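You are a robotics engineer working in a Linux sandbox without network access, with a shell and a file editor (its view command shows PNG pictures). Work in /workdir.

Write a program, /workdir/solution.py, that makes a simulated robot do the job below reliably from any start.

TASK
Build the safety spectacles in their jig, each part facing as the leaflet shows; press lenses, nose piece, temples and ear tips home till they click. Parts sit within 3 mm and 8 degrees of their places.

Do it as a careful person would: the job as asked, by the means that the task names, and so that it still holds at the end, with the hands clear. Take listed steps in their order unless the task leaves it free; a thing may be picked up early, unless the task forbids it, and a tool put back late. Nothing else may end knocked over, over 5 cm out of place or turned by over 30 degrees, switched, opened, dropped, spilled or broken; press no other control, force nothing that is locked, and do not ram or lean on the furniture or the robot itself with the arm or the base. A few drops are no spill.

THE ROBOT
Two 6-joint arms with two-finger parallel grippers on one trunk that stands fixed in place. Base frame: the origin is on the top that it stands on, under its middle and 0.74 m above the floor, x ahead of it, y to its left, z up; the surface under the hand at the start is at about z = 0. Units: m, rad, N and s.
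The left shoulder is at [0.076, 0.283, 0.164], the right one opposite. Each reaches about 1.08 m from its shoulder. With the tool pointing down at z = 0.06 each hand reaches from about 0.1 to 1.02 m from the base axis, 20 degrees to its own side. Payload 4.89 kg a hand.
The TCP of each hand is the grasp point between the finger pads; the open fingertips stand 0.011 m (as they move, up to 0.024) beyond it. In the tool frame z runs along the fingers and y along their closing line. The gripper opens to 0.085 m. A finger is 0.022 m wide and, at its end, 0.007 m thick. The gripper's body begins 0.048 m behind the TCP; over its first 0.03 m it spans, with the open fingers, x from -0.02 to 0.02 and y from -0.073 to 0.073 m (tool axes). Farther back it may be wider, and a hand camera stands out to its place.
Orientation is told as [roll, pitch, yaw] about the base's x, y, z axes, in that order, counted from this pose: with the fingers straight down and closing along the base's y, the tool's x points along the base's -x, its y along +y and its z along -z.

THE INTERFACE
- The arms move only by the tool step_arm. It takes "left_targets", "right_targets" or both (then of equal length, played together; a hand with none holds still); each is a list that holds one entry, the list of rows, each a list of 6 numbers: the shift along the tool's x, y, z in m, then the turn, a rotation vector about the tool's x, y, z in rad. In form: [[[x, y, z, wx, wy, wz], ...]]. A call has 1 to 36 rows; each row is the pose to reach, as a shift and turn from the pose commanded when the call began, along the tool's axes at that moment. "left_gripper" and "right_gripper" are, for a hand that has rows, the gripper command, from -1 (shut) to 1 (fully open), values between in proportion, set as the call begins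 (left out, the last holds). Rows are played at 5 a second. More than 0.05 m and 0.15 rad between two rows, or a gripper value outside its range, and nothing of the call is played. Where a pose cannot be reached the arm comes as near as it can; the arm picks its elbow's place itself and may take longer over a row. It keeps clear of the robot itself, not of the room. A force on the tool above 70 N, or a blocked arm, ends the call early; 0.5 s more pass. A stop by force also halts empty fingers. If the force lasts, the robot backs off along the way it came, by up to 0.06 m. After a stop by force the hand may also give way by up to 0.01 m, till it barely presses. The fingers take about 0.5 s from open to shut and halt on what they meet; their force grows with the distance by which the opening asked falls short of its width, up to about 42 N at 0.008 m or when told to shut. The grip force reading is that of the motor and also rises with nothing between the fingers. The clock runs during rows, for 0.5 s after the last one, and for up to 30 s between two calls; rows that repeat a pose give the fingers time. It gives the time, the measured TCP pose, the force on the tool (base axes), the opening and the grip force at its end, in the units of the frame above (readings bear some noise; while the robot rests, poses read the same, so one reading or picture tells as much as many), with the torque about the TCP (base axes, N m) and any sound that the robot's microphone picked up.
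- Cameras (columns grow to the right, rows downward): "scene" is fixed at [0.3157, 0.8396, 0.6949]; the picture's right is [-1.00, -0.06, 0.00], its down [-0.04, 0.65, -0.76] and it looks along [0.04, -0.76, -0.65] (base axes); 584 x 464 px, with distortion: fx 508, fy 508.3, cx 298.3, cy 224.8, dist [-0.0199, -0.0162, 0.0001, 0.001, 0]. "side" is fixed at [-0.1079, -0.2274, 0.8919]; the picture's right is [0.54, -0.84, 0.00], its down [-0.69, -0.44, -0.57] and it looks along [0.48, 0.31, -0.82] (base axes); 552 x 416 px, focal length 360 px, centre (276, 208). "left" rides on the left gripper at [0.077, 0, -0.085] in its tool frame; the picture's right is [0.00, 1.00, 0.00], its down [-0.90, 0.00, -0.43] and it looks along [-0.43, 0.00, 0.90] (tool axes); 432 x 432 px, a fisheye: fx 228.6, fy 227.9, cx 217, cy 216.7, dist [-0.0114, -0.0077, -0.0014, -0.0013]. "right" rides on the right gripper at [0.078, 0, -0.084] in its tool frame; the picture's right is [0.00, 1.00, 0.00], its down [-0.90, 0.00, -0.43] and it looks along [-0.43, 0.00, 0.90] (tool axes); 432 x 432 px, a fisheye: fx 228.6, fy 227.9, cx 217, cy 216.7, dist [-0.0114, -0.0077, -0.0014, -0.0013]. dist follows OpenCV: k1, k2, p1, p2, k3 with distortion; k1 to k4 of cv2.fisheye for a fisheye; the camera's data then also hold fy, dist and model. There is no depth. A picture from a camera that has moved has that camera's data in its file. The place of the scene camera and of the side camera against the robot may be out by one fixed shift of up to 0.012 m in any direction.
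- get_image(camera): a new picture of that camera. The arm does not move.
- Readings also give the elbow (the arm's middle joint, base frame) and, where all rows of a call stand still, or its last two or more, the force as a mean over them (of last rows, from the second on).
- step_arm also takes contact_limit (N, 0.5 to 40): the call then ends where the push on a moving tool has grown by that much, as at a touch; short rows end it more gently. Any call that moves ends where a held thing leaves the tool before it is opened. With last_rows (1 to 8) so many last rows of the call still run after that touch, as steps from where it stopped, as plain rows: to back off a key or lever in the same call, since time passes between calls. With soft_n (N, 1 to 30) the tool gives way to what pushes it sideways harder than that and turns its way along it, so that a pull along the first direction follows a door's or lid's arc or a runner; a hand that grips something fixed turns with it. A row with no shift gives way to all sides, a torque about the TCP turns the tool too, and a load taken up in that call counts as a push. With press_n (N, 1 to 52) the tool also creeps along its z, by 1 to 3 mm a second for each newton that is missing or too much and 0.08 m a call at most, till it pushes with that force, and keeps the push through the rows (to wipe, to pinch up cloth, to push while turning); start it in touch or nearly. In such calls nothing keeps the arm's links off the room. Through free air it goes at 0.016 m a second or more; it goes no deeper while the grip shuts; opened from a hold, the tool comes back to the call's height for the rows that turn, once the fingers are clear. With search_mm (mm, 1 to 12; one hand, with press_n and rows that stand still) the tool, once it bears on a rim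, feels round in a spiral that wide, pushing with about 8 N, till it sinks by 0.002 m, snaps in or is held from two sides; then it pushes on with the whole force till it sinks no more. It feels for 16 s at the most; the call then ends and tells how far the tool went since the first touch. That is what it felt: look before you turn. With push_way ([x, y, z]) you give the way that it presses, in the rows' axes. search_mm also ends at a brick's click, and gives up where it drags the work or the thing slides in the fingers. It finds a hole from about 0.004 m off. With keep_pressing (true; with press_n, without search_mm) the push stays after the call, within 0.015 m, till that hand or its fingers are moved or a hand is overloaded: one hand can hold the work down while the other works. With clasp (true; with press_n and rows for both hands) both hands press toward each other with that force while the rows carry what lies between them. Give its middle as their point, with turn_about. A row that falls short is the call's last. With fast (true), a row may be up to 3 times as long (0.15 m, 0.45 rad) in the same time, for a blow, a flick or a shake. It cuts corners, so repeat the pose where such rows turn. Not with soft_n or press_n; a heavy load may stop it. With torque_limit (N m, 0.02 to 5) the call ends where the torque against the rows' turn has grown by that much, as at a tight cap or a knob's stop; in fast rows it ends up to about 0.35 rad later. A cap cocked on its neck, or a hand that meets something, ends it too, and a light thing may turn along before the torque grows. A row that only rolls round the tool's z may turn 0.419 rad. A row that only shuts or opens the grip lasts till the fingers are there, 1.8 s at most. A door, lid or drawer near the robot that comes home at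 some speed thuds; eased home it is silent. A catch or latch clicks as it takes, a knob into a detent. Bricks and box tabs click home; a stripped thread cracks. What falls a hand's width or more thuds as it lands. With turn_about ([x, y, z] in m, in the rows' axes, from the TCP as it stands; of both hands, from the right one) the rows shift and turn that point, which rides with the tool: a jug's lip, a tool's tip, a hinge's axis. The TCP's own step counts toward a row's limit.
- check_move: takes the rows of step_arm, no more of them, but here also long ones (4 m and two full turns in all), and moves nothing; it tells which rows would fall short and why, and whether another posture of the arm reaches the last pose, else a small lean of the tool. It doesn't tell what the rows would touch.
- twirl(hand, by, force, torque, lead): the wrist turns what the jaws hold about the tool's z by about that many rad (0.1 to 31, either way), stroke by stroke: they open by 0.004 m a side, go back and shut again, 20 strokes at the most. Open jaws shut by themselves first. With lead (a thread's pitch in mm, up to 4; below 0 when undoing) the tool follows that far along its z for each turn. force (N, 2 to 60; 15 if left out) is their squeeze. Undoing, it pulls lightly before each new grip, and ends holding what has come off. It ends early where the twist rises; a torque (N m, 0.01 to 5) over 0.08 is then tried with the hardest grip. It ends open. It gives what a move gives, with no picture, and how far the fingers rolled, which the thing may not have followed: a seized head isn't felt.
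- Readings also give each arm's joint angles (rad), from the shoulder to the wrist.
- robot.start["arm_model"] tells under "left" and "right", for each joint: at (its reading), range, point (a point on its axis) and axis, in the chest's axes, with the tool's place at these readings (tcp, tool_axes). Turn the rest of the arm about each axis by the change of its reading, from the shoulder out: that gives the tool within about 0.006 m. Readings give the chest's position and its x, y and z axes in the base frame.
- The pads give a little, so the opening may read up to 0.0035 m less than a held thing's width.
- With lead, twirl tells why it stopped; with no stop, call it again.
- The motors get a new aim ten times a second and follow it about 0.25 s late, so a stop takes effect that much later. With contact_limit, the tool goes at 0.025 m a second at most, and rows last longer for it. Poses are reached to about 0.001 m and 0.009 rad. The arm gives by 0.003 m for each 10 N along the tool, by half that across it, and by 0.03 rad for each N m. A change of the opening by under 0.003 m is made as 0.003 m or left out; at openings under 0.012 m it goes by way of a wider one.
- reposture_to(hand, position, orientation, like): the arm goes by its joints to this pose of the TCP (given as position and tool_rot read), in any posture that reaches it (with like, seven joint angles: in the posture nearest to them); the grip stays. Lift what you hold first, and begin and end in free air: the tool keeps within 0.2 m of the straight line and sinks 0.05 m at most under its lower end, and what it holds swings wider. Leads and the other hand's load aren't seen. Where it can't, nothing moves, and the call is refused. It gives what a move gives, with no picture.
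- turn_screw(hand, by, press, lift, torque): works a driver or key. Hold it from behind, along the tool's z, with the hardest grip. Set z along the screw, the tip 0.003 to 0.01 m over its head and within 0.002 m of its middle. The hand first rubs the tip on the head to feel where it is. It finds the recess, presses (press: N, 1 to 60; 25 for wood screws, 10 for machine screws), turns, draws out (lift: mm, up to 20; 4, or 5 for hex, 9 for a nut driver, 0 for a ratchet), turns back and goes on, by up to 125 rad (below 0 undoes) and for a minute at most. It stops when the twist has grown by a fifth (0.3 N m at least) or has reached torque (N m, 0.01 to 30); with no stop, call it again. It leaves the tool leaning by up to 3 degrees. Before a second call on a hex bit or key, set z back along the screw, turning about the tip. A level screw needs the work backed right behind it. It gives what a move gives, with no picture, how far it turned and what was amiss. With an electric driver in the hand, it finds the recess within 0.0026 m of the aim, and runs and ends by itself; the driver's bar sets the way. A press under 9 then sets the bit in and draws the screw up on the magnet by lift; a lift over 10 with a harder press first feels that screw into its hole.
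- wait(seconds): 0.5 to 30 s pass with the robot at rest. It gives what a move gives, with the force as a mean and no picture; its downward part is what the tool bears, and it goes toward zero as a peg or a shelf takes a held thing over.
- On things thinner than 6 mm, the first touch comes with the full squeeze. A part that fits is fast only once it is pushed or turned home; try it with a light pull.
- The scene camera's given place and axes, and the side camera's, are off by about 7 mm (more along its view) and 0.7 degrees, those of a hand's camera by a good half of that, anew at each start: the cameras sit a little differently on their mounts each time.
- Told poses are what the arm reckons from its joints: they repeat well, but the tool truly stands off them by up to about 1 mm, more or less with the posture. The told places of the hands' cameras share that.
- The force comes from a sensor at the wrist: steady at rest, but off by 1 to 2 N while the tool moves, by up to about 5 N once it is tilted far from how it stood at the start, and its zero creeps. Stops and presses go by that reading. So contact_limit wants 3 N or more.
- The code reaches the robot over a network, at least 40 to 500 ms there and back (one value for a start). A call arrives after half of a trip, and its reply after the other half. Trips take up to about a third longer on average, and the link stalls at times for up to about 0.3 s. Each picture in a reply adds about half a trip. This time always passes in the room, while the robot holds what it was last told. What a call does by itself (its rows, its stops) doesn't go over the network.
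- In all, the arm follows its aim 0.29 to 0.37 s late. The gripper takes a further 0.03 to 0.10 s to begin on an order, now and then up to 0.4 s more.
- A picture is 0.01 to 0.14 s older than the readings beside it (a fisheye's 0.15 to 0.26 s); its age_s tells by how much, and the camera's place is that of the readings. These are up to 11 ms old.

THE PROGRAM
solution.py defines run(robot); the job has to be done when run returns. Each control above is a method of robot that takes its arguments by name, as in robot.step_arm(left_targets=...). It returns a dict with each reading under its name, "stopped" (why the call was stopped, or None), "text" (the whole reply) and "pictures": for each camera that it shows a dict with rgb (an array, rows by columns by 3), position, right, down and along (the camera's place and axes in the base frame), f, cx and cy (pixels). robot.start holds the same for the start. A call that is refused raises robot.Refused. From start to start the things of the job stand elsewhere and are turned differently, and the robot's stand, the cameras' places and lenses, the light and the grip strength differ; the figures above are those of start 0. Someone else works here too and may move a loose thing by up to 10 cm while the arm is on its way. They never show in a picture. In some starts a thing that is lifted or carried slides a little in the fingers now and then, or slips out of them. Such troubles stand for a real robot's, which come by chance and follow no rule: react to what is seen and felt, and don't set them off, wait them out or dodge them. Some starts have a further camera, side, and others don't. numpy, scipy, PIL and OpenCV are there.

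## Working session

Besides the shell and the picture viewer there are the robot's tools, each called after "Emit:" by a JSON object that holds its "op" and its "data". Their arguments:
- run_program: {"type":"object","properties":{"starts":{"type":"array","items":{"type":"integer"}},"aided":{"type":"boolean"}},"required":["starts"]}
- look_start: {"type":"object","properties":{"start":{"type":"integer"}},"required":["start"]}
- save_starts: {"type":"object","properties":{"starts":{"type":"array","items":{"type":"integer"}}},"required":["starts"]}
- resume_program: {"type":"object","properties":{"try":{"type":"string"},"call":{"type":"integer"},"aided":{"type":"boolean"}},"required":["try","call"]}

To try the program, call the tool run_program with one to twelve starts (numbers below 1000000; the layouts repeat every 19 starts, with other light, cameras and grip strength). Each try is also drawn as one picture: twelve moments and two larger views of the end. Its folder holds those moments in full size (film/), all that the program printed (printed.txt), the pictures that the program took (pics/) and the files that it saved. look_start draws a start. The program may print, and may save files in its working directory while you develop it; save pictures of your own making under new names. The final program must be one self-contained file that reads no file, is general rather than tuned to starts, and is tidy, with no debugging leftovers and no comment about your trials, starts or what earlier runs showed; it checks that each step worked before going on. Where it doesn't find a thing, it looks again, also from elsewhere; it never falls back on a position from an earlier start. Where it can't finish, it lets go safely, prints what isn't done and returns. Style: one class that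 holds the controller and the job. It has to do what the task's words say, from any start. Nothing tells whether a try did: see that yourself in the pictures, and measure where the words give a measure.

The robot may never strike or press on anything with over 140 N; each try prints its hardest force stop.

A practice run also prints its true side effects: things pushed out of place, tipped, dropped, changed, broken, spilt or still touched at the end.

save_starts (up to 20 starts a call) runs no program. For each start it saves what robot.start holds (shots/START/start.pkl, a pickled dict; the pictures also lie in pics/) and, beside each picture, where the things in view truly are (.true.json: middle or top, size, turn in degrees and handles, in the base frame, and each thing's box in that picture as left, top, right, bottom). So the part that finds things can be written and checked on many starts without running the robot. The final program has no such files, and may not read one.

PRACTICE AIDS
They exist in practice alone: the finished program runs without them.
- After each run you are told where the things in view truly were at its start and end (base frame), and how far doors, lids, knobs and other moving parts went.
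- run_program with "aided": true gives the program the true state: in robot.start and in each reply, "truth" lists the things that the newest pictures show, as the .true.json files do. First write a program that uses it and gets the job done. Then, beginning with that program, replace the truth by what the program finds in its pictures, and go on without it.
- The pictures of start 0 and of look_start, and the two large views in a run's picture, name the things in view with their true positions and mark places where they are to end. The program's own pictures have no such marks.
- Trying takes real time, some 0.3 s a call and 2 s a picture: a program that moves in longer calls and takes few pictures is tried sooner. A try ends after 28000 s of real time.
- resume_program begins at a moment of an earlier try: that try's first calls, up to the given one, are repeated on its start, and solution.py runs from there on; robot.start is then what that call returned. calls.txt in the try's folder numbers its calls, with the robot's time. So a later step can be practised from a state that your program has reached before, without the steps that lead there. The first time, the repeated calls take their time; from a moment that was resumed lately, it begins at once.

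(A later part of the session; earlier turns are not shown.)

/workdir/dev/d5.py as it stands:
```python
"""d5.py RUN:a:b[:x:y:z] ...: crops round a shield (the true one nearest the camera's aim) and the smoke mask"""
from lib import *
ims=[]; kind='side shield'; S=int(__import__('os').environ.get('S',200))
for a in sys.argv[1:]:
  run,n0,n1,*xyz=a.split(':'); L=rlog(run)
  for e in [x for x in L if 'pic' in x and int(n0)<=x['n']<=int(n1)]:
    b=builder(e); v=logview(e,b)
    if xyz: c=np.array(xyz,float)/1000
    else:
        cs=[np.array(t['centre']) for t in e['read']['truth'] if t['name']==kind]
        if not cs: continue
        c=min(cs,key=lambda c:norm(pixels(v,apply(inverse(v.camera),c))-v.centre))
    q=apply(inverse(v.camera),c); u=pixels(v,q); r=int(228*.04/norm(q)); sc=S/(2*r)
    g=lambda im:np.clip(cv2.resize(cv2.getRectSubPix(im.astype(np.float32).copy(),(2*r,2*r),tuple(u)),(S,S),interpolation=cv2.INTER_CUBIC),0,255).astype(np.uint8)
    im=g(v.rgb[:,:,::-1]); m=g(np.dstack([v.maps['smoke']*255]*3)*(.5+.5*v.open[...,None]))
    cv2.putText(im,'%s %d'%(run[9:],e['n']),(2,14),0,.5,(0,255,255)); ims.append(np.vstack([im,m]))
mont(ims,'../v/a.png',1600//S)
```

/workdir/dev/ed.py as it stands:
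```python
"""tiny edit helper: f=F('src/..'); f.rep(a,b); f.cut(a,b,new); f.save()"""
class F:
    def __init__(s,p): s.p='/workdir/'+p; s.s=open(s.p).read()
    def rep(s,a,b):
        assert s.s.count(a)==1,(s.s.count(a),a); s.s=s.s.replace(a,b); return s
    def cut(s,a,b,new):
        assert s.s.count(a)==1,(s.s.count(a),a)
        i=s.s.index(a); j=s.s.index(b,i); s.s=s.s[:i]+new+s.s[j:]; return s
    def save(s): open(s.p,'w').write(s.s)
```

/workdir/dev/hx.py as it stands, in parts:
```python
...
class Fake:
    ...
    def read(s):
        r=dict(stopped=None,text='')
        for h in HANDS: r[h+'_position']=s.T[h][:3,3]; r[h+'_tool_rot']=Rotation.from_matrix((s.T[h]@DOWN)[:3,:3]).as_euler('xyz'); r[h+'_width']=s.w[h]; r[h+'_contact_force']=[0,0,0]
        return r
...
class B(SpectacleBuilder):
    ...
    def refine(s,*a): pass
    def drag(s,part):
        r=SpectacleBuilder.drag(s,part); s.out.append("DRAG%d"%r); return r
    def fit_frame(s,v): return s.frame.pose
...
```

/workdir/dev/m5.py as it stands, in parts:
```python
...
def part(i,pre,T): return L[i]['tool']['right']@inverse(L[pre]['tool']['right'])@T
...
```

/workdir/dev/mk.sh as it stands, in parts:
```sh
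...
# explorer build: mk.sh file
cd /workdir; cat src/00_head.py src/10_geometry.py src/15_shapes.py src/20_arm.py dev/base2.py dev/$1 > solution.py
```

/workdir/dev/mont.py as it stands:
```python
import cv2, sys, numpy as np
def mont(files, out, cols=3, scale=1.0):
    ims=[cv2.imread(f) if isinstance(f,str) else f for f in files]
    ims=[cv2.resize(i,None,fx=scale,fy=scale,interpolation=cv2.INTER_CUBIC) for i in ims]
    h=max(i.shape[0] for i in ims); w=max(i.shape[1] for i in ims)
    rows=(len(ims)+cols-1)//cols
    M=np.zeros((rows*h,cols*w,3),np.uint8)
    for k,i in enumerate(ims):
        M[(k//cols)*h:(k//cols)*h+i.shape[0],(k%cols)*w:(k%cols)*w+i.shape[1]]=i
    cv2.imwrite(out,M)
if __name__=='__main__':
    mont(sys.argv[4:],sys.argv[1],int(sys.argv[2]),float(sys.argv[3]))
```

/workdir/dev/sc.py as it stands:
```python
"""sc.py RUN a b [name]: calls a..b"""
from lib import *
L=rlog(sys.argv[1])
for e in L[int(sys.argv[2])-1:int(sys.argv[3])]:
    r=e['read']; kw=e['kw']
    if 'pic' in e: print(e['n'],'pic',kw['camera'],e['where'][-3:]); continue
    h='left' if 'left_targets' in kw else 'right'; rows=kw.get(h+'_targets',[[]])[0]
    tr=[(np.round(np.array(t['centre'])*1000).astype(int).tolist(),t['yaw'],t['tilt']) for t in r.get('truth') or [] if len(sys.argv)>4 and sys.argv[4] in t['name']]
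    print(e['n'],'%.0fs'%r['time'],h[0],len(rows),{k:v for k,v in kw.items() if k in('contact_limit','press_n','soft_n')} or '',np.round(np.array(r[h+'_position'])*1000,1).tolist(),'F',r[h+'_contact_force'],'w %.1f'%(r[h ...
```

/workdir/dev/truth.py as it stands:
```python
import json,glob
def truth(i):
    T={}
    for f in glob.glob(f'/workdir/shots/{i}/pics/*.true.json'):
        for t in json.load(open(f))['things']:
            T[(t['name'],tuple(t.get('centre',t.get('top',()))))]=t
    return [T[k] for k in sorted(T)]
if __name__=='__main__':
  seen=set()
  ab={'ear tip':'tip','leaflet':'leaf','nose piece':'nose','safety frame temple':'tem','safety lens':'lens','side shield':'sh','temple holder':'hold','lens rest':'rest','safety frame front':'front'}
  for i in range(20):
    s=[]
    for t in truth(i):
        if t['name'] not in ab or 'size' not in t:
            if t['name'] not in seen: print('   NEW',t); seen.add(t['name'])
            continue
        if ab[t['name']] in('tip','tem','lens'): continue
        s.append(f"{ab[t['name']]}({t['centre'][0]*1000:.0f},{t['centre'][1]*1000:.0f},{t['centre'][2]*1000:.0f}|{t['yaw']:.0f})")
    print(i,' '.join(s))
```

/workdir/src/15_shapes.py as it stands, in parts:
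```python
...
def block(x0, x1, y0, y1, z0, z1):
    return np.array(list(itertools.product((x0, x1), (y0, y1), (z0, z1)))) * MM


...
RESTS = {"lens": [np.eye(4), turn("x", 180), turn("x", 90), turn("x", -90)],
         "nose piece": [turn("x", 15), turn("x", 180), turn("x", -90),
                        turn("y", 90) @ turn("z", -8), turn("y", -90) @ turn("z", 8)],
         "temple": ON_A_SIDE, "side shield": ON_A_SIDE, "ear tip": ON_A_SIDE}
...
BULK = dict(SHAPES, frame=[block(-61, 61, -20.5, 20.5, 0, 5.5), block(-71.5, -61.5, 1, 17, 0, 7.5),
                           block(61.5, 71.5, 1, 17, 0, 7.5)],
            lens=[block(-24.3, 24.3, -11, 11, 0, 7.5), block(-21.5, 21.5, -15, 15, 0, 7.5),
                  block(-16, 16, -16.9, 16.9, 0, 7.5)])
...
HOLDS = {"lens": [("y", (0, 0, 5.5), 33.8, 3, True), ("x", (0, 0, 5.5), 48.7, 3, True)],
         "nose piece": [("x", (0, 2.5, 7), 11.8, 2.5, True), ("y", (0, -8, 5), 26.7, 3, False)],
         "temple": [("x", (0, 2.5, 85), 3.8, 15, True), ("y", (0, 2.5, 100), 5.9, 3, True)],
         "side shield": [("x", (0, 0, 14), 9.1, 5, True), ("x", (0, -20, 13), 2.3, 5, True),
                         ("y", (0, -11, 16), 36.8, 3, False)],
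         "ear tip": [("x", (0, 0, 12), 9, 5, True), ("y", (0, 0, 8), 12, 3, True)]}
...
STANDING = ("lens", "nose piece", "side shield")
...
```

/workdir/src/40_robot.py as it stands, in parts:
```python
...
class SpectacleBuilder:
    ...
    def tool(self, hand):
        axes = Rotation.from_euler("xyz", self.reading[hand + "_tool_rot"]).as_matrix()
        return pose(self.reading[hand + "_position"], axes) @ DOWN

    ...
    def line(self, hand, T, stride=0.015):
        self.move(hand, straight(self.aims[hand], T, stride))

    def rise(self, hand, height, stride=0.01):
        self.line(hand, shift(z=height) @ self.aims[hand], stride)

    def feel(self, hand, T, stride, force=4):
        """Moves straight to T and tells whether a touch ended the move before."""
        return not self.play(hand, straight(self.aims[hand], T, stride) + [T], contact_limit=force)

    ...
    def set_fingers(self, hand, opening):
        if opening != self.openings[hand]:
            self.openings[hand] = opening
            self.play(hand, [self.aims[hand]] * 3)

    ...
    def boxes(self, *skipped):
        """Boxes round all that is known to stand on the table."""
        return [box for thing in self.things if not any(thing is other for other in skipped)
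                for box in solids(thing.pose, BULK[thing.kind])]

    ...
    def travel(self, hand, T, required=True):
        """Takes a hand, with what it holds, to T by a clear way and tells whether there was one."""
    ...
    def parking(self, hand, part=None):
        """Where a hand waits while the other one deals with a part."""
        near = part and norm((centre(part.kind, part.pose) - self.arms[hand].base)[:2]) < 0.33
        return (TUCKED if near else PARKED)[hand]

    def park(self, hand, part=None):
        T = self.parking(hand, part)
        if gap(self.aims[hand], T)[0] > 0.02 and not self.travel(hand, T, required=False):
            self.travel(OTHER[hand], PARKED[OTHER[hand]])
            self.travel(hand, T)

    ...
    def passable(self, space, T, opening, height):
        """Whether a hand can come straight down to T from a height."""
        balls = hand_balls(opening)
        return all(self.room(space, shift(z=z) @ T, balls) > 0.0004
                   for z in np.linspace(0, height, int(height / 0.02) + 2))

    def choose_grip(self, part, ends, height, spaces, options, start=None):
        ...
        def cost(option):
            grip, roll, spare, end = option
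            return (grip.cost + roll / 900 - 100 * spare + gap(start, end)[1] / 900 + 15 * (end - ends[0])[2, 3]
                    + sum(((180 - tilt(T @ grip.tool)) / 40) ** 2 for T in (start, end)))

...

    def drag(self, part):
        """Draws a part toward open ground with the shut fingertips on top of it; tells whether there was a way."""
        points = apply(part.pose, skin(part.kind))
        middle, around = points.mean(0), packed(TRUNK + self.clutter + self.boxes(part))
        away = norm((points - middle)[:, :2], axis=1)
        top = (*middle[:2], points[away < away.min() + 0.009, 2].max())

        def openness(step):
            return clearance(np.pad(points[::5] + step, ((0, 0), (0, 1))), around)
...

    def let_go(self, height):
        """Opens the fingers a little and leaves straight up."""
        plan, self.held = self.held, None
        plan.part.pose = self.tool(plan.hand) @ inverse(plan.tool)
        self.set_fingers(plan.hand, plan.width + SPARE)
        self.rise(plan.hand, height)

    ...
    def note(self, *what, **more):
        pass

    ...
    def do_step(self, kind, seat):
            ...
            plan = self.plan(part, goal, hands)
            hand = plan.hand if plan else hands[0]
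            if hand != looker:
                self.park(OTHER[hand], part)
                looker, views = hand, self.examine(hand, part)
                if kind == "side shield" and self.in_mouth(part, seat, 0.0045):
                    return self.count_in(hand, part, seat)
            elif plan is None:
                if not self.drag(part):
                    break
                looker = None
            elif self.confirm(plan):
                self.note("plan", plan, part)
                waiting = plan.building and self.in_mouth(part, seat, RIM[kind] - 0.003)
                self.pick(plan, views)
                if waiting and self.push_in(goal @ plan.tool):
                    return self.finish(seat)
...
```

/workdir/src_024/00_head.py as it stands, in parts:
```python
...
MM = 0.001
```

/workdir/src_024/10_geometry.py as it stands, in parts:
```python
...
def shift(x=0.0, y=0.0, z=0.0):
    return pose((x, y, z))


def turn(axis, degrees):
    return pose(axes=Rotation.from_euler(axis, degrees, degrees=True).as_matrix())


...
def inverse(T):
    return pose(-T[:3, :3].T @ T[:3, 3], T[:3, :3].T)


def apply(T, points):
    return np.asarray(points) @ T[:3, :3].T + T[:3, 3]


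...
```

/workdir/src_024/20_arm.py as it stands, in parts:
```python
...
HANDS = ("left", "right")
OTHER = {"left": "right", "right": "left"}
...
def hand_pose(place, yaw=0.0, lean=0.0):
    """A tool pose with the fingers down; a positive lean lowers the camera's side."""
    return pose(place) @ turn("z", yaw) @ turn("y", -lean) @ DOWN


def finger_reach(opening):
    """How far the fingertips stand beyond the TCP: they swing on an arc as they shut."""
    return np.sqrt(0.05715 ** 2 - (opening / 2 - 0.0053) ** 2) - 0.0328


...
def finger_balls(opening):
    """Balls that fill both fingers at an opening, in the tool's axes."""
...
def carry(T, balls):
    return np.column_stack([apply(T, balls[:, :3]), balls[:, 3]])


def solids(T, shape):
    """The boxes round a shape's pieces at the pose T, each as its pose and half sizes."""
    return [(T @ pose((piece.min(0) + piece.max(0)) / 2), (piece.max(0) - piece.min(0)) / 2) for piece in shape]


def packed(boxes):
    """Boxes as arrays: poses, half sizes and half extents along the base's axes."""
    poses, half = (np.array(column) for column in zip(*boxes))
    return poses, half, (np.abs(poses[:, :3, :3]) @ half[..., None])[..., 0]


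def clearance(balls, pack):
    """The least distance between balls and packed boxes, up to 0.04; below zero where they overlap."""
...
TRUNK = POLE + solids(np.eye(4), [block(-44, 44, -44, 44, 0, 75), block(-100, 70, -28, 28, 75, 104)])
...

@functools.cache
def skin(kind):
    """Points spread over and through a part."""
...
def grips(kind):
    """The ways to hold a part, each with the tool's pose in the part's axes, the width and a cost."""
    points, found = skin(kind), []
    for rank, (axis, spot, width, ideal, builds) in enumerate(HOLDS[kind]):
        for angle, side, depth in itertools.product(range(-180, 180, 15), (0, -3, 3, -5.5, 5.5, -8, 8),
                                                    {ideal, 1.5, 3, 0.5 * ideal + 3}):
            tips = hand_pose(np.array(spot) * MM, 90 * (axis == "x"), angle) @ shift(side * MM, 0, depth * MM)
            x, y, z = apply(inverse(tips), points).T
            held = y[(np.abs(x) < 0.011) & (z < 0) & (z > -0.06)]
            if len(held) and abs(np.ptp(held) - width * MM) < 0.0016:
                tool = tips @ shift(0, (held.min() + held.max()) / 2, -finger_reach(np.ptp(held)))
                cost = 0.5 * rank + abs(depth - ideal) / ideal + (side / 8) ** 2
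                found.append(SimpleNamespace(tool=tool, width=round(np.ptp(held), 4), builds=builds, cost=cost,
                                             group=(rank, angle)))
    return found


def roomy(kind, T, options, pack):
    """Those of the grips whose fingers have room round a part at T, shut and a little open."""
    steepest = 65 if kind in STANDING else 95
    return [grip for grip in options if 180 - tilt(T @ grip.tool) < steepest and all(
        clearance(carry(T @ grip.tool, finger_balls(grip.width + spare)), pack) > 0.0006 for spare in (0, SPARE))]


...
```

Emit:
{"op": "resume_program", "data": {"try": "024_start4", "call": 425, "aided": true}}

```text
start 4: the program ran to its end; ended at 1659 s after 391 calls; force stops 1, the hardest at 70 N; side effects: none; picture: runs/025_start4/film.png
truly, at the start (base frame, m): side shield middle [0.174, 0.228, 0.005], turned 139.0 degrees; side shield middle [0.266, -0.138, 0.017], turned 1.0 degrees; nose piece middle [0.42, 0.379, 0.006], turned 163.0 degrees; safety lens middle [0.259, 0.379, 0.025], turned -94.0 degrees; safety frame temple middle [0.131, -0.114, 0.066], turned -67.0 degrees; ear tip middle [0.173, -0.227, 0.034], turned -67.0 degrees; safety lens middle [0.252, 0.289, 0.025], turned -94.0 degrees; safety frame temple middle [0.197, -0.086, 0.066], turned -67.0 degrees; ear tip middle [0.239, -0.199, 0.034], turned -67.0 degrees; leaflet middle [0.532, 0.065, 0.133], turned -96.0 degrees; sealed screw box middle [0.57, 0.624, 0.105], turned -86.0 degrees; safety frame bench lamp switch middle [0.637, 0.753, 0.341], turned to 20.0 degrees (shut 0.0, open 20.0); sealed screw box middle [0.57, 0.63, 0.035], turned -93.0 degrees; safety frame front middle [0.2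, 0.1, 0.03], turned -90.0 degrees; steel test ball middle [0.194, 0.492, 0.012], turned -75.0 degrees; lens rest middle [0.226, 0.336, 0.011], turned -94.0 degrees
truly, at the end (base frame, m): side shield middle [0.197, 0.033, 0.051], turned -92.0 degrees; side shield middle [0.197, 0.166, 0.051], turned -90.0 degrees; nose piece middle [0.2, 0.1, 0.035], turned -90.0 degrees; safety lens middle [0.2, 0.133, 0.031], turned -89.0 degrees; safety frame temple middle [0.209, 0.166, 0.088], turned -90.0 degrees; ear tip middle [0.205, 0.033, 0.157], turned -90.0 degrees; safety lens middle [0.2, 0.067, 0.031], turned -90.0 degrees; safety frame temple middle [0.209, 0.033, 0.088], turned -90.0 degrees; ear tip middle [0.205, 0.166, 0.157], turned -90.0 degrees; safety frame bench lamp switch middle [0.637, 0.753, 0.341], turned to 20.0 degrees (shut 0.0, open 20.0); sealed screw box middle [0.57, 0.624, 0.105], turned -86.0 degrees; sealed poly bag box middle [0.58, -0.42, 0.035], turned -93.0 degrees
truly, parts that move: safety frame bench lamp switch turns from 0 (shut) to 20 (open) degrees: 20 at the start, 20 to 20 on the way, 20 at the end
side shield: the grip on the side shield missed
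side shield: the side shield is not where it was seen
the spectacles are built
END built 9 calls 816 sim 1658 real 769 cpu 106 moved494 moved559 moved727
```

```bash
cd /workdir/dev && cut -c1-190 ../runs/025_start4/notes.txt | head -70
```

```text
459 stock ear  0.89 [-0.5, -1.1, -0.5] y0 t0 | ear  0.87 [-1.6, -1.9, -0.5] y0 t0 | side 0.83 [-0.7, 0.0, 0.4] y78 t-2 | side 0.79 [-0.6, -0.4, -0.4] y0 t0 clutter 24
 486 plan side shield right lean 44/45 w 36.6 open 51 cost 3.9 score 0.90 VIA TABLE err [0.2, -1.4, -0.3] y152 t0 
  490 there sup 0.92 n 87 moved [-0.1, 0.3, 0.2, 7.1, 1.6, -0.8] err [0.2, -1.1, 0.0] y146 t0 
   MOVED 494 side shield by 10 to [164, 228, 4]
  494 grip width 15.8 height 4.2 
  496 trouble #### the grip on the side shield missed 
532 stock ear  0.93 [-0.8, -1.2, -0.7] y0 t0 | ear  0.91 [-2.0, -1.9, -0.6] y0 t0 | side 0.82 [-0.8, -0.0, 0.5] y12 t-2 clutter 32
  558 drag push 5.0 x 80.0 y 0.0 
   MOVED 559 side shield by 3 to [162, 224, 5]
  583 trouble #### the side shield is not where it was seen 
616 stock ear  0.83 [-1.9, -2.1, -0.7] y0 t0 | ear  0.82 [-0.8, -1.5, -0.6] y0 t0 | side 0.85 [-1.4, -0.5, 0.3] y-14 t2 clutter 36
 652 plan side shield right lean 44/45 w 37.0 open 51 cost 3.4 score 0.91 VIA TABLE err [-0.4, -1.4, -0.3] y27 t0 
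  656 there sup 0.83 n 87 moved [0.1, 0.2, 0.2, 6.7, 3.8, 4.5] err [-0.4, -1.2, 0.1] y133 t0 
  660 grip width 37.0 height 0.2 
  662 lifted sup 0.81 n 116 moved [-0.2, -0.2, -0.6, 18.2, -7.9, 2.0] err [0.2, -1.8, 0.3] y81 t-1 
  662 behind sup 0.80 n 115 moved [-0.2, -0.3, -1.7, 21.1, -8.8, 2.2] err [0.2, -1.9, -0.8] y82 t-1 
 708 plan side shield right lean 15/14 w 2.3 open 16 cost -0.6 score 0.89  err [0.3, -1.5, -0.2] y0 t0 
  712 there sup 0.79 n 72 moved [-0.6, 0.4, -0.1, -1.2, -2.5, 5.3] err [-0.3, -1.1, -0.3] y0 t0 
  716 grip width 2.3 height 0.1 
  718 lifted sup 0.77 n 18 moved [1.2, -1.0, 0.2, -0.2, -3.2, 0.5] err [1.4, -1.5, -0.1] y0 t-1 
  718 behind sup 0.15 n 27 moved [0.7, -0.5, -14.3, -0.3, -2.7, 0.1] err [0.9, -1.0, -14.7] y0 t-1 
  721 frame sup 0.53 n 318 moved [1.2, -1.1, 0.1, 2.8, -3.3, 6.3]  
  721 held sup 0.37 n 18 moved [0.1, -0.4, 0.0, -0.2, -0.1, 0.2] err [0.1, -1.2, -0.3] y0 t0 
  721 slid sup 0.59 n 19 moved [2.7, -0.7, 2.2, -1.2, -129.8, 0.1] err [0.5, -1.4, 0.2] y0 t7 
  724 peck u 0.0 v 0.0 height 102.8 
  726 slide height 34.7 
   MOVED 727 side shield by 35 to [197, 34, 51]
  738 shield sup 0.82 n 0 moved [-0.6, -0.6, 0.3, -1.5, 1.5, -61.1] err [0.1, -1.6, -0.1] y0 t0 
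 751 plan ear tip right lean 0/0 w 9.0 open 23 cost -1.4 score 1.05  err [-1.1, -2.2, -0.2] y0 t0 
  755 there sup 0.89 n 72 moved [-0.2, 0.0, 0.0, 1.2, -4.0, 2.1] err [-1.3, -2.2, -0.2] y0 t0 
  759 grip width 9.2 height 0.4 
  761 lifted sup 0.83 n 77 moved [0.3, -0.4, 0.6, 3.7, -8.1, -0.2] err [-0.6, -1.2, 1.1] y0 t1 
  761 behind sup 0.30 n 79 moved [1.4, 0.1, -12.7, 15.3, -36.5, -0.3] err [-0.1, -0.9, -12.4] y0 t2 
  764 frame sup 0.37 n 278 moved [-0.9, -0.7, -0.0, -1.6, 1.8, -5.3]  
  764 held sup 0.92 n 68 moved [0.3, -0.7, 0.1, -0.4, -1.0, -0.2] err [-0.0, -1.4, -0.2] y0 t0 
  764 slid sup 0.95 n 67 moved [-0.0, -0.8, 1.1, 0.2, -16.3, -0.1] err [-0.6, -1.5, 0.7] y0 t1 
  767 peck u 0.0 v 0.0 height 5.4 
  768 press push 18.2 sunk -4.7 snap
 791 plan ear tip left lean 0/0 w 9.0 open 23 cost -1.4 score 1.08  err [-0.7, 0.2, -1.0] y0 t0 
  794 there sup 0.97 n 76 moved [-0.3, -0.0, 0.0, 3.3, -0.3, 12.5] err [-0.9, 0.0, -1.0] y1 t0 
  798 grip width 9.2 height -0.0 
  800 lifted sup 0.90 n 97 moved [-0.4, -0.0, 0.1, 3.0, -5.3, 0.3] err [-1.1, -0.5, -0.2] y0 t0 
  800 behind sup 0.54 n 89 moved [1.2, 0.8, -12.8, -2.0, 5.6, 0.1] err [0.7, 0.4, -13.0] y0 t0 
  803 frame sup 0.35 n 248 moved [-0.8, 1.2, 0.1, 1.2, 0.3, 1.3]  
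  803 held sup 0.95 n 73 moved [0.1, -0.7, 0.2, 0.1, 1.2, 0.3] err [-0.5, -0.8, 0.2] y0 t0 
  803 slid sup 0.94 n 75 moved [-0.2, -0.7, 0.5, 0.1, 2.7, 0.4] err [-0.7, -0.8, 0.6] y0 t0 
  806 peck u 0.0 v 0.0 height 6.5 
  807 press push 19.6 sunk -5.8 snap
```

```bash
cd /workdir/dev && cat >> lib.py <<'E'
_rlog=rlog
def rlog(run):
    L=_rlog(run); return [dict(L[0],n=0,pad=1) for _ in range(L[0]['n']-1)]+L
E
python - <<'E'
import re
s=open('lib.py').read()
s=s.replace("    L=_rlog(run); return [dict(L[0],n=0,pad=1) for _ in range(L[0]['n']-1)]+L","    L=_rlog(run); return [dict(n=0,call='',kw={},read=L[0]['read']) for _ in range(L[0]['n']-1)]+L")
open('lib.py','w').write(s)
E
python sc.py 025_start4 490 496 shield | cut -c1-220;  python sc.py 025_start4 553 561 shield | cut -c1-220; python d5.py 025_start4:560:583:162:224:5
```

```text
490 pic right ['do_step', 'pick', 'look']
491 981s r 1  [179.9, 232.7, 65.3] F [2.0, -1.1, -0.3] w 51.2   [([174, 228, 5], 139.0, 90), ([197, 167, 51], -90.0, 0)]
492 984s r 11 {'contact_limit': 4} [179.8, 232.7, 27.8] F [1.9, -1.4, -1.0] w 51.2   [([174, 228, 5], 139.0, 90), ([197, 167, 51], -90.0, 0)]
493 986s r 4 {'contact_limit': 4} [179.6, 232.9, 25.7] F [1.9, -1.6, -0.5] w 51.2   [([174, 228, 5], 139.0, 90), ([197, 167, 51], -90.0, 0)]
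494 988s r 3  [181.1, 234.5, 29.7] F [5.4, -1.0, 9.8] w 15.8   [([164, 228, 4], 129.0, 94), ([197, 167, 51], -90.0, 0)]
495 990s r 3  [181.1, 234.5, 29.6] F [2.1, -2.1, -0.3] w 50.8   [([164, 227, 4], 151.0, 90), ([197, 167, 51], -90.0, 0)]
496 992s r 7  [179.4, 232.8, 71.1] F [2.7, -2.5, -0.1] w 50.8   [([164, 227, 4], 151.0, 90), ([197, 167, 51], -90.0, 0)]
553 1109s r 29  [470.3, -399.6, 420.4] F [0.3, 0.0, 0.6] w 0.0   [([164, 227, 4], 151.0, 90), ([197, 167, 51], -90.0, 0)]
554 1115s r 20  [140.2, 146.9, 130.8] F [0.7, -0.8, 1.0] w 0.0   [([164, 227, 4], 151.0, 90), ([197, 167, 51], -90.0, 0)]
555 1118s r 11  [161.7, 225.3, 64.3] F [-0.1, -0.3, 0.9] w 0.0   [([164, 227, 4], 151.0, 90), ([197, 167, 51], -90.0, 0)]
556 1120s r 6 {'contact_limit': 4} [161.7, 225.2, 39.3] F [0.7, 0.0, 0.4] w 0.0   [([164, 227, 4], 151.0, 90), ([197, 167, 51], -90.0, 0)]
557 1122s r 14 {'contact_limit': 4} [162.2, 225.5, 32.7] F [0.1, -0.4, 1.8] w 0.0 stopped in row 9 (right hand): the force  [([164, 227, 4], 152.0, 90), ([197, 167, 51], -90.0, 0)]
558 1124s r 2  [162.5, 225.4, 32.4] F [0.7, -1.5, 5.0] w 0.0   [([164, 227, 4], 152.0, 90), ([197, 167, 51], -90.0, 0)]
559 1128s r 18 {'contact_limit': 15} [242.2, 225.3, 30.5] F [0.1, -0.9, 0.6] w 0.0   [([162, 224, 5], 151.0, 90), ([197, 167, 51], -90.0, 0)]
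560 1130s r 6  [241.9, 225.0, 70.5] F [1.1, -0.1, 0.4] w 0.0   [([162, 224, 5], 151.0, 90), ([197, 167, 51], -90.0, 0)]
561 1130s r 23  [241.9, 225.0, 70.5] F [1.1, -0.1, 0.4] w 0.0   [([162, 224, 5], 151.0, 90), ([197, 167, 51], -90.0, 0)]
```

View /workdir/v/a.png

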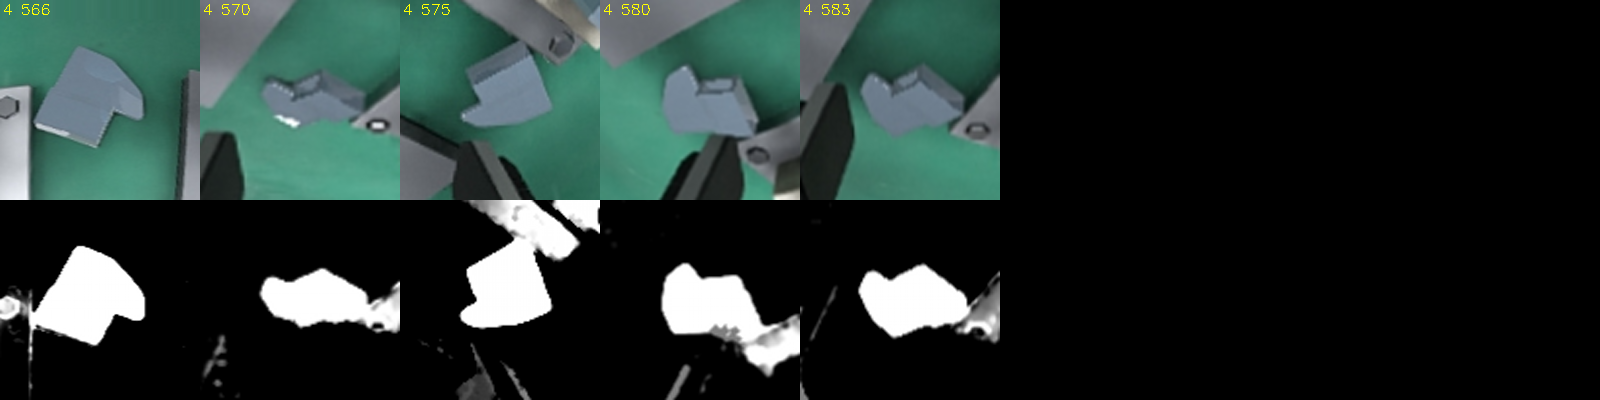

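```bash
cd /workdir/dev && cat > p3.py <<'E'
from ed import F
f=F('src/40_robot.py')
f.cut('''    def drag(self, part):''','''    def let_go(self, height):''','''    def shoves(self, part):
        """Ways to push a part toward open ground with the shut fingers, best first: hand, start pose and step."""
        points = apply(part.pose, skin(part.kind))
        middle, around = points.mean(0), packed(TRUNK + self.clutter + self.boxes(part))

        def openness(step):
            return clearance(np.pad(points[::5] + step, ((0, 0), (0, 1))), around)

        def cost(step):
            outside = np.maximum(np.abs((middle + step)[:2] - (0.33, 0)) - (0.12, 0.28), 0)
            return 0.1 * norm(step) + 0.5 * norm(outside) - min(openness(step), 0.03)

        least, own = min(openness(0), 0.002) - 0.002, packed(solids(part.pose, BULK[part.kind]))
        steps = [apply(turn("z", yaw), (length, 0, 0)) for yaw in range(0, 360, 10) for length in (0.025, 0.05, 0.08)]
        steps = [step for step in steps if all(openness(share * step) > least for share in np.arange(1, 9) / 8)]
        spaces = [self.space(hand, part, other_at=self.parking(OTHER[hand], part))
                  for hand in sorted(HANDS, key=lambda hand: norm(self.arms[hand].base - middle))]
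        for lean, step, level, yaw in itertools.product((0, -25, 25), sorted(steps, key=cost)[:30],
                                                        (points[:, 2].min() + 0.002, middle[2]), (90, -90, 0, 180)):
            way = step / norm(step)
            start = hand_pose((*middle[:2], level + 0.011 * np.sin(np.radians(abs(lean)))),
                              np.degrees(np.arctan2(way[1], way[0])) + yaw, lean) @ shift(z=-finger_reach(0.0))
            while min(clearance(carry(shift(z=z) @ start, finger_balls(0.0)), own) for z in (0, 0.015, 0.03)) < 0.003:
                start = shift(*-0.002 * way) @ start
            for space in spaces:
                if all(self.passable(space, shift(*share * step) @ start, 0.0, 0.04) for share in (0, 1, 0.7, 0.35)):
                    yield space.hand, start, step

    def shove(self, part):
        """Pushes a part that cannot be gripped out into the open; tells whether there was a way."""
        for hand, start, step in itertools.islice(self.shoves(part), 4):
            self.park(OTHER[hand], part)
            self.set_fingers(hand, 0.0)
            if self.travel(hand, shift(z=0.04) @ start, required=False):
                self.note("shove", x=step[0], y=step[1])
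                if not self.feel(hand, shift(z=0.005) @ start, 0.005) and not self.feel(hand, start, 0.001):
                    self.feel(hand, shift(*step) @ start, 0.005)
                    part.pose = shift(*(self.tool(hand) - start)[:2, 3]) @ part.pose
                    self.line(hand, shift(*-0.003 * step / norm(step)) @ self.aims[hand])
                self.rise(hand, 0.04)
                return True
        return False

''')
f.rep('self.drag(part)','self.shove(part)')
f.rep('+ 15 * (end - ends[0])[2, 3]','+ 5 * (end - ends[0])[2, 3]')
f.save()
f=F('src/15_shapes.py')
f.rep('("y", (0, -11, 16), 36.8, 3, False)','("y", (0, -11, 8), 37.6, 3, False)')
f.save()
f=F('src/20_arm.py')
f.rep('''            held = y[(np.abs(x) < 0.011) & (z < 0) & (z > -0.06)]
            if len(held) and abs(np.ptp(held) - width * MM) < 0.0016:
''','''            held, firm = (y[(np.abs(x) < 0.011 - edge) & (z < -edge) & (z > -0.06)] for edge in (0, 0.002))
            if len(firm) and all(abs(np.ptp(some) - width * MM) < 0.0016 for some in (held, firm)):
''')
f.save()
E
python p3.py; sed -i 's/def drag(s,part)/def shove(s,part)/; s/SpectacleBuilder.drag(/SpectacleBuilder.shove(/; s/DRAG/SHOVE/' hx.py
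export OMP_NUM_THREADS=1 OPENBLAS_NUM_THREADS=1; (python hx.py 4 6 8 12 5 > /tmp/a.txt &  python hx.py 10 7 d1 d2 d3 d5 > /tmp/b.txt; wait); cut -c1-330 /tmp/a.txt /tmp/b.txt
```

```text
4 BAD 5 rows 3569 calls 521 pics 106 cpu 95 lens:r0/0 lens:r0/0 nose:l15/0 temp:l0/0 temp:r0/0 SHOVE1 SHOVE1 SHOVE1 SHOVE1 SHOVE1 SHOVE1 SHOVE1 SHOVE1 ####no grip takes the side shield to its seat SHOVE1 SHOVE1 SHOVE1 SHOVE1 SHOVE1 SHOVE1 SHOVE1 SHOVE1 ####no grip takes the side shield to its seat
6 BAD 6 rows 3708 calls 559 pics 120 cpu 103 lens:r0/0 lens:l0/0 nose:l15/0 temp:r0/0 temp:r0/0 side:l0/0(VIA) side:l0/0^ SHOVE1 SHOVE1 SHOVE1 SHOVE1 SHOVE1 SHOVE1 SHOVE1 SHOVE1 ####no grip takes the side shield to its seat SHOVE1 SHOVE1 SHOVE1 SHOVE1 SHOVE1 SHOVE1 SHOVE1 SHOVE1 ####no grip takes the side shield to its seat
8 OK  9 rows 2127 calls 334 pics 83 cpu 53 lens:l0/0 lens:l0/0 nose:r15/0 temp:r0/0 temp:r0/0 side:l0/0^ side:r15/15^ ear :l15/15 ear :l0/0
12 OK  9 rows 2155 calls 349 pics 85 cpu 41 lens:r0/0 lens:l0/0 nose:l0/15 temp:r0/0 temp:r0/0 side:r0/0^ side:r15/15(VIA) side:l0/0^ ear :l0/0 ear :r0/0
5 BAD 5 rows 3545 calls 522 pics 106 cpu 90 lens:l0/0 lens:r0/0 nose:l15/0 temp:r0/0 temp:r0/0 SHOVE1 SHOVE1 SHOVE1 SHOVE1 SHOVE1 SHOVE1 SHOVE1 SHOVE1 ####no grip takes the side shield to its seat SHOVE1 SHOVE1 SHOVE1 SHOVE1 SHOVE1 SHOVE1 SHOVE1 SHOVE1 ####no grip takes the side shield to its seat
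10 BAD 5 rows 4270 calls 563 pics 106 cpu 95 lens:l0/0 lens:l0/0 nose:l15/0 temp:l0/0 temp:r0/0 SHOVE1 SHOVE1 SHOVE1 SHOVE1 SHOVE1 SHOVE1 SHOVE1 SHOVE1 ####no grip takes the side shield to its seat SHOVE1 SHOVE1 SHOVE1 SHOVE1 SHOVE1 SHOVE1 SHOVE1 SHOVE1 ####no grip takes the side shield to its seat
7 OK  9 rows 2366 calls 355 pics 86 cpu 77 lens:l0/0 lens:l0/0 nose:r15/0 temp:l0/0 temp:r0/0 side:r0/0^ side:l0/0^ ear :r0/0 ear :r0/0
d1 BAD 2 rows 2709 calls 411 pics 84 cpu 56 lens:l0/0 lens:l0/0 SHOVE1 SHOVE1 SHOVE1 SHOVE1 SHOVE1 SHOVE1 SHOVE1 SHOVE1 ####no grip takes the nose piece to its seat SHOVE1 SHOVE1 SHOVE1 SHOVE1 SHOVE1 SHOVE1 SHOVE1 SHOVE1 ####no grip takes the nose piece to its seat
d2 BAD 3 rows 2494 calls 416 pics 90 cpu 215 lens:l0/0 lens:l0/0 nose:l15/0 SHOVE1 SHOVE1 SHOVE1 SHOVE1 SHOVE1 SHOVE1 SHOVE1 SHOVE1 ####no grip takes the temple to its seat SHOVE1 SHOVE1 SHOVE1 SHOVE1 SHOVE1 SHOVE1 SHOVE1 SHOVE1 ####no grip takes the temple to its seat
d3 OK  9 rows 1961 calls 317 pics 80 cpu 43 lens:l0/0 lens:l0/0 nose:l15/0 temp:r0/0 temp:r0/0 side:l0/0^ side:l15/15^ ear :l30/59 ear :r44/45
d5 BAD 2 rows 2556 calls 391 pics 84 cpu 36 lens:l0/0 lens:r0/0 SHOVE1 SHOVE1 SHOVE1 SHOVE1 SHOVE1 SHOVE1 SHOVE1 SHOVE1 ####no grip takes the nose piece to its seat SHOVE1 SHOVE1 SHOVE1 SHOVE1 SHOVE1 SHOVE1 SHOVE1 SHOVE1 ####no grip takes the nose piece to its seat
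```

```bash
cd /workdir/dev && cat > p3.py <<'E'
from ed import F
f=F('src/20_arm.py')
f.cut('''@functools.cache
def grips(kind):''','''def roomy(''','''def fingertip_poses(kind, axis, spot, ideal):
    """Poses of the fingertips round a spot on a part; some stand just over the table that it may lie on."""
    for angle, side in itertools.product(range(-180, 180, 15), (0, -3, 3, -5.5, 5.5, -8, 8)):
        aimed = hand_pose(np.array(spot) * MM, 90 * (axis == "x"), angle) @ shift(side * MM)
        for depth in {ideal, 1.5, 3, 0.5 * ideal + 3}:
            yield angle, aimed @ shift(z=depth * MM)
        for up in (rest[2, :3] for rest in RESTS[kind][kind not in STANDING:]):
            if abs(up @ aimed[:3, 1]) < 0.2 and up @ aimed[:3, 2] < -0.4:
                corner = (apply(aimed, [(-0.011, 0, 0), (0.011, 0, 0)]) @ up).min()
                yield angle, shift(*up * ((skin(kind) @ up).min() + 0.0007 - corner)) @ aimed


@functools.cache
def grips(kind):
    """The ways to hold a part, each with the tool's pose in the part's axes, the width and a cost."""
    points, found = skin(kind), []
    for rank, (axis, spot, width, ideal, builds) in enumerate(HOLDS[kind]):
        for angle, tips in fingertip_poses(kind, axis, spot, ideal):
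            x, y, z = apply(inverse(tips), points).T
            held, firm = (y[(np.abs(x) < 0.011 - edge) & (z < -edge) & (z > -0.06)] for edge in (0, 0.0014))
            if len(firm) and all(abs(np.ptp(some) - width * MM) < 0.0016 for some in (held, firm)):
                tool = tips @ shift(0, (held.min() + held.max()) / 2, -finger_reach(np.ptp(held)))
                side, _, behind = apply(inverse(tips), np.array(spot) * MM) / MM
                cost = 0.5 * rank + abs(behind + ideal) / ideal + (side / 8) ** 2 + 2 * (1 - len(firm) / len(held)) ** 2
                found.append(SimpleNamespace(tool=tool, width=round(np.ptp(held), 4), builds=builds, cost=cost,
                                             group=(rank, angle)))
    return found


''')
f.save()
E
python p3.py; cat > g1.py <<'E'
"""which grips have room for each rest on a bare table"""
from lib import *
pack=packed(solids(np.eye(4), [block(-1000, 1200, -1200, 1200, -100, 0)]))
for k in HOLDS:
    t=time.time(); g=grips(k); print(k,len(g),'%.1fs'%(time.time()-t))
    for i,r in enumerate(RESTS[k]):
        T=shift(z=-apply(r,skin(k))[:,2].min())@r
        o=roomy(k,T,g,pack); best={}
        for x in o: best[x.group]=min(best.get(x.group,9),x.cost)
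        print('  ',i,len(o),' '.join('%d/%d:%.1f'%(a,b,c) for (a,b),c in sorted(best.items())))
E
python g1.py
```

```text
lens 1365 0.3s
   0 237 0/-60:1.5 0/-45:1.3 0/-30:1.1 0/-15:0.4 0/0:0.2 0/15:0.4 0/30:1.1 0/45:1.3 0/60:1.5 1/-60:1.9 1/-45:1.9 1/-30:1.5 1/-15:0.9 1/0:0.7 1/15:0.9 1/30:1.6 1/45:1.8 1/60:1.9
   1 114 0/-180:0.7 0/-165:1.7 0/-150:2.4 0/-135:2.9 0/-120:2.9 0/120:3.0 0/135:2.8 0/150:2.4 0/165:1.7 1/-180:1.2 1/-165:2.2 1/-150:2.9 1/-135:3.3 1/-120:3.4 1/120:3.4 1/135:3.3 1/150:2.9 1/165:2.3
   2 270 1/-150:0.6 1/-135:0.5 1/-120:0.5 1/-105:0.5 1/-90:0.5 1/-75:0.5 1/-60:0.5 1/-45:0.6 1/-30:0.7
   3 275 1/30:0.7 1/45:0.6 1/60:0.6 1/75:0.5 1/90:0.5 1/105:0.5 1/120:0.5 1/135:0.5 1/150:0.6
nose piece 1100 0.2s
   0 189 0/-75:0.1 0/-60:0.1 0/-45:0.1 0/-30:0.2 0/-15:0.4 0/0:0.0 0/15:0.4 0/30:0.4 0/45:0.5 1/-45:3.4 1/-30:3.3 1/-15:2.2 1/0:1.0 1/15:2.2 1/30:3.3 1/45:3.4
   1 145 0/-180:0.1 0/-165:1.3 0/-150:1.8 0/-135:2.0 0/-120:2.3 0/135:2.0 0/150:1.7 0/165:1.1 1/-180:0.5 1/-165:0.9 1/-150:1.5 1/-135:1.7 1/-120:1.6 1/120:1.6 1/135:1.7 1/150:1.5 1/165:0.9
   2 0 
   3 45 1/30:1.5 1/45:1.5 1/60:1.5 1/75:1.0 1/90:0.6 1/105:1.0 1/120:1.5 1/135:1.5 1/150:1.6
   4 45 1/-150:1.5 1/-135:1.5 1/-120:1.5 1/-105:1.0 1/-90:0.6 1/-75:1.0 1/-60:1.5 1/-45:1.5 1/-30:1.5
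temple 1230 0.2s
   0 705 0/-90:0.0 0/-75:0.0 0/-60:0.0 0/-45:0.0 0/-30:0.0 0/-15:0.0 0/0:0.0 0/15:0.0 0/30:0.0 0/45:0.0 0/60:0.0 0/75:0.0 0/90:0.0 1/-90:0.9 1/-75:0.6 1/-60:0.6 1/-45:0.6 1/-30:0.5 1/-15:0.5 1/0:0.5 1/15:0.5 1/30:0.5 1/45:0.6 1/60:0.6 1/75:0.6 1/90:0.6
   1 70 1/30:3.9 1/45:3.6 1/60:3.3 1/75:2.5 1/90:1.2 1/105:2.3 1/120:3.1 1/135:3.4 1/150:3.4
   2 67 1/-150:4.0 1/-135:3.7 1/-120:2.9 1/-105:2.1 1/-90:1.2 1/-75:2.2 1/-60:3.2 1/-45:3.3 1/-30:3.5
side shield 1732 0.3s
   0 549 0/-60:0.1 0/-45:0.1 0/-30:0.1 0/-15:0.1 0/0:0.0 0/15:0.0 0/30:0.0 0/45:0.0 0/60:0.0 1/-30:1.5 1/-15:0.7 1/0:0.5 1/15:0.5 1/30:0.5 1/45:0.5 1/60:0.6 2/-60:1.5 2/-45:1.4 2/-30:1.1 2/-15:1.0 2/0:1.0 2/15:1.0 2/30:1.1 2/45:1.4 2/60:1.5
   1 91 2/30:2.3 2/45:2.8 2/60:2.2 2/75:1.7 2/90:1.0 2/105:1.8 2/120:2.3 2/135:2.6 2/150:2.2
   2 91 2/-150:2.2 2/-135:2.7 2/-120:2.3 2/-105:1.9 2/-90:1.0 2/-75:1.8 2/-60:2.2 2/-45:2.8 2/-30:2.3
ear tip 1105 0.2s
   0 228 0/-90:1.1 0/-75:0.2 0/-60:0.2 0/-45:0.1 0/-30:0.0 0/-15:0.0 0/0:0.0 0/15:0.0 0/30:0.0 0/45:0.0 0/60:0.2 0/75:0.2 0/90:1.1 1/-60:2.7 1/-30:2.8 1/30:2.8 1/60:2.7
   1 75 1/30:2.3 1/45:2.3 1/60:1.8 1/75:1.2 1/90:0.6 1/105:1.3 1/120:1.8 1/135:2.1 1/150:2.1 1/165:1.6
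   2 75 1/-165:1.6 1/-150:2.1 1/-135:2.1 1/-120:1.8 1/-105:1.3 1/-90:0.6 1/-75:1.2 1/-60:1.8 1/-45:2.3 1/-30:2.3
```

```bash
cd /workdir/dev && cat > p3.py <<'E'
from ed import F
f=F('src/15_shapes.py')
f.rep('''("y", (0, -8, 5), 26.7, 3, False)],''','''("y", (0, -8, 5), 26.7, 3, False),
                        ("x", (0, -19, 5), 19, 4, False)],''')
f.save()
E
python p3.py; python g1.py | sed -n 6,11p | cut -c1-400; export OMP_NUM_THREADS=1 OPENBLAS_NUM_THREADS=1; (python hx.py 4 6 5 d6 d9 d13 > /tmp/a.txt &  python hx.py 10 d1 d2 d7 d5 d17 > /tmp/b.txt; wait); cut -c1-250 /tmp/a.txt /tmp/b.txt
```

```text
nose piece 1918 0.3s
   0 297 0/-75:0.1 0/-60:0.1 0/-45:0.1 0/-30:0.2 0/-15:0.4 0/0:0.0 0/15:0.4 0/30:0.4 0/45:0.5 1/-45:3.4 1/-30:3.3 1/-15:2.2 1/0:1.0 1/15:2.2 1/30:3.3 1/45:3.4 2/-75:2.2 2/-60:2.2 2/-45:2.0 2/-30:1.6 2/-15:1.1 2/0:1.5 2/15:2.0 2/30:2.2 2/45:2.3
   1 240 0/-180:0.1 0/-165:1.3 0/-150:1.8 0/-135:2.0 0/-120:2.3 0/135:2.0 0/150:1.7 0/165:1.1 1/-180:0.5 1/-165:0.9 1/-150:1.5 1/-135:1.7 1/-120:1.6 1/120:1.6 1/135:1.7 1/150:1.5 1/165:0.9 2/-180:1.1 2/-165:1.7 2/-150:2.2 2/-135:2.5 2/-120:2.6 2/120:2.5 2/135:2.4 2/150:2.1 2/165:1.6
   2 330 2/30:1.3 2/45:1.2 2/60:1.1 2/75:1.1 2/90:1.2 2/105:1.0 2/120:1.1 2/135:1.1 2/150:1.3
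   3 45 1/30:1.5 1/45:1.5 1/60:1.5 1/75:1.0 1/90:0.6 1/105:1.0 1/120:1.5 1/135:1.5 1/150:1.6
   4 45 1/-150:1.5 1/-135:1.5 1/-120:1.5 1/-105:1.0 1/-90:0.6 1/-75:1.0 1/-60:1.5 1/-45:1.5 1/-30:1.5
4 OK  9 rows 3043 calls 429 pics 94 cpu 86 lens:r0/0 lens:r0/0 nose:l15/0 temp:l0/0 temp:r0/0 SHOVE1 SHOVE1 side:r30/59(VIA) side:l0/0^ side:l15/15^ ear :r0/0 ear :l0/0
6 OK  9 rows 2427 calls 384 pics 93 cpu 60 lens:r0/0 lens:l0/0 nose:l15/0 temp:r0/0 temp:r0/0 side:l0/0(VIA) side:l0/0^ SHOVE1 side:r30/59(VIA) side:r0/0^ ear :r0/0 ear :r0/0
5 OK  9 rows 2843 calls 427 pics 97 cpu 116 lens:l0/0 lens:r0/0 nose:l15/0 temp:r0/0 temp:r0/0 SHOVE1 SHOVE1 SHOVE1 side:r30/59(VIA) side:l0/0^ side:r15/15^ ear :r0/0 ear :l0/0
d6 OK  9 rows 2374 calls 379 pics 93 cpu 47 lens:r0/0 lens:l0/0 nose:l15/0 temp:l44/45 temp:l44/45 side:l0/0(VIA) side:l0/0^ SHOVE1 side:r30/59(VIA) side:r0/0^ ear :r0/0 ear :r0/0
d9 OK  9 rows 2503 calls 383 pics 91 cpu 75 lens:l0/0 lens:l0/0 SHOVE1 nose:l44/60(VIA) nose:r15/0 temp:r0/0 temp:r0/0 side:l0/0^ side:l15/15^ ear :r0/0 ear :r15/15
d13 BAD 2 rows 3532 calls 451 pics 84 cpu 56 lens:l0/0 lens:l0/0 SHOVE1 SHOVE1 SHOVE1 SHOVE1 SHOVE1 SHOVE1 SHOVE1 SHOVE1 ####no grip takes the nose piece to its seat SHOVE1 SHOVE1 SHOVE1 SHOVE1 SHOVE1 SHOVE1 SHOVE1 SHOVE1 ####no grip takes the nose p
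10 OK  9 rows 2095 calls 339 pics 85 cpu 44 lens:l0/0 lens:l0/0 nose:l15/0 temp:l0/0 temp:r0/0 side:l30/59(VIA) side:l0/0^ side:r0/0^ ear :r0/0 ear :r0/0
d1 BAD 2 rows 2709 calls 411 pics 84 cpu 58 lens:l0/0 lens:l0/0 SHOVE1 SHOVE1 SHOVE1 SHOVE1 SHOVE1 SHOVE1 SHOVE1 SHOVE1 ####no grip takes the nose piece to its seat SHOVE1 SHOVE1 SHOVE1 SHOVE1 SHOVE1 SHOVE1 SHOVE1 SHOVE1 ####no grip takes the nose pi
d2 OK  9 rows 2375 calls 371 pics 90 cpu 50 lens:l0/0 lens:l0/0 nose:l15/0 temp:l0/0(VIA) temp:r30/59 temp:l0/0(VIA) temp:r44/45 side:l0/0^ side:l0/0^ ear :r0/0 ear :r0/0
d7 OK  9 rows 2565 calls 384 pics 91 cpu 74 lens:l0/0 lens:l0/0 nose:r15/0 temp:l0/0 temp:r0/0 side:r0/0^ side:l0/0^ ear :l0/0(VIA) ear :l30/59 ear :l30/59
d5 BAD 2 rows 2556 calls 391 pics 84 cpu 39 lens:l0/0 lens:r0/0 SHOVE1 SHOVE1 SHOVE1 SHOVE1 SHOVE1 SHOVE1 SHOVE1 SHOVE1 ####no grip takes the nose piece to its seat SHOVE1 SHOVE1 SHOVE1 SHOVE1 SHOVE1 SHOVE1 SHOVE1 SHOVE1 ####no grip takes the nose pi
d17 OK  9 rows 2438 calls 384 pics 93 cpu 56 lens:l0/0 lens:r0/0 nose:r30/60(VIA) nose:r44/60(VIA) nose:r15/0 temp:r0/0 temp:r0/0 side:l0/0^ side:l0/0^ ear :l0/0 ear :l15/15
```

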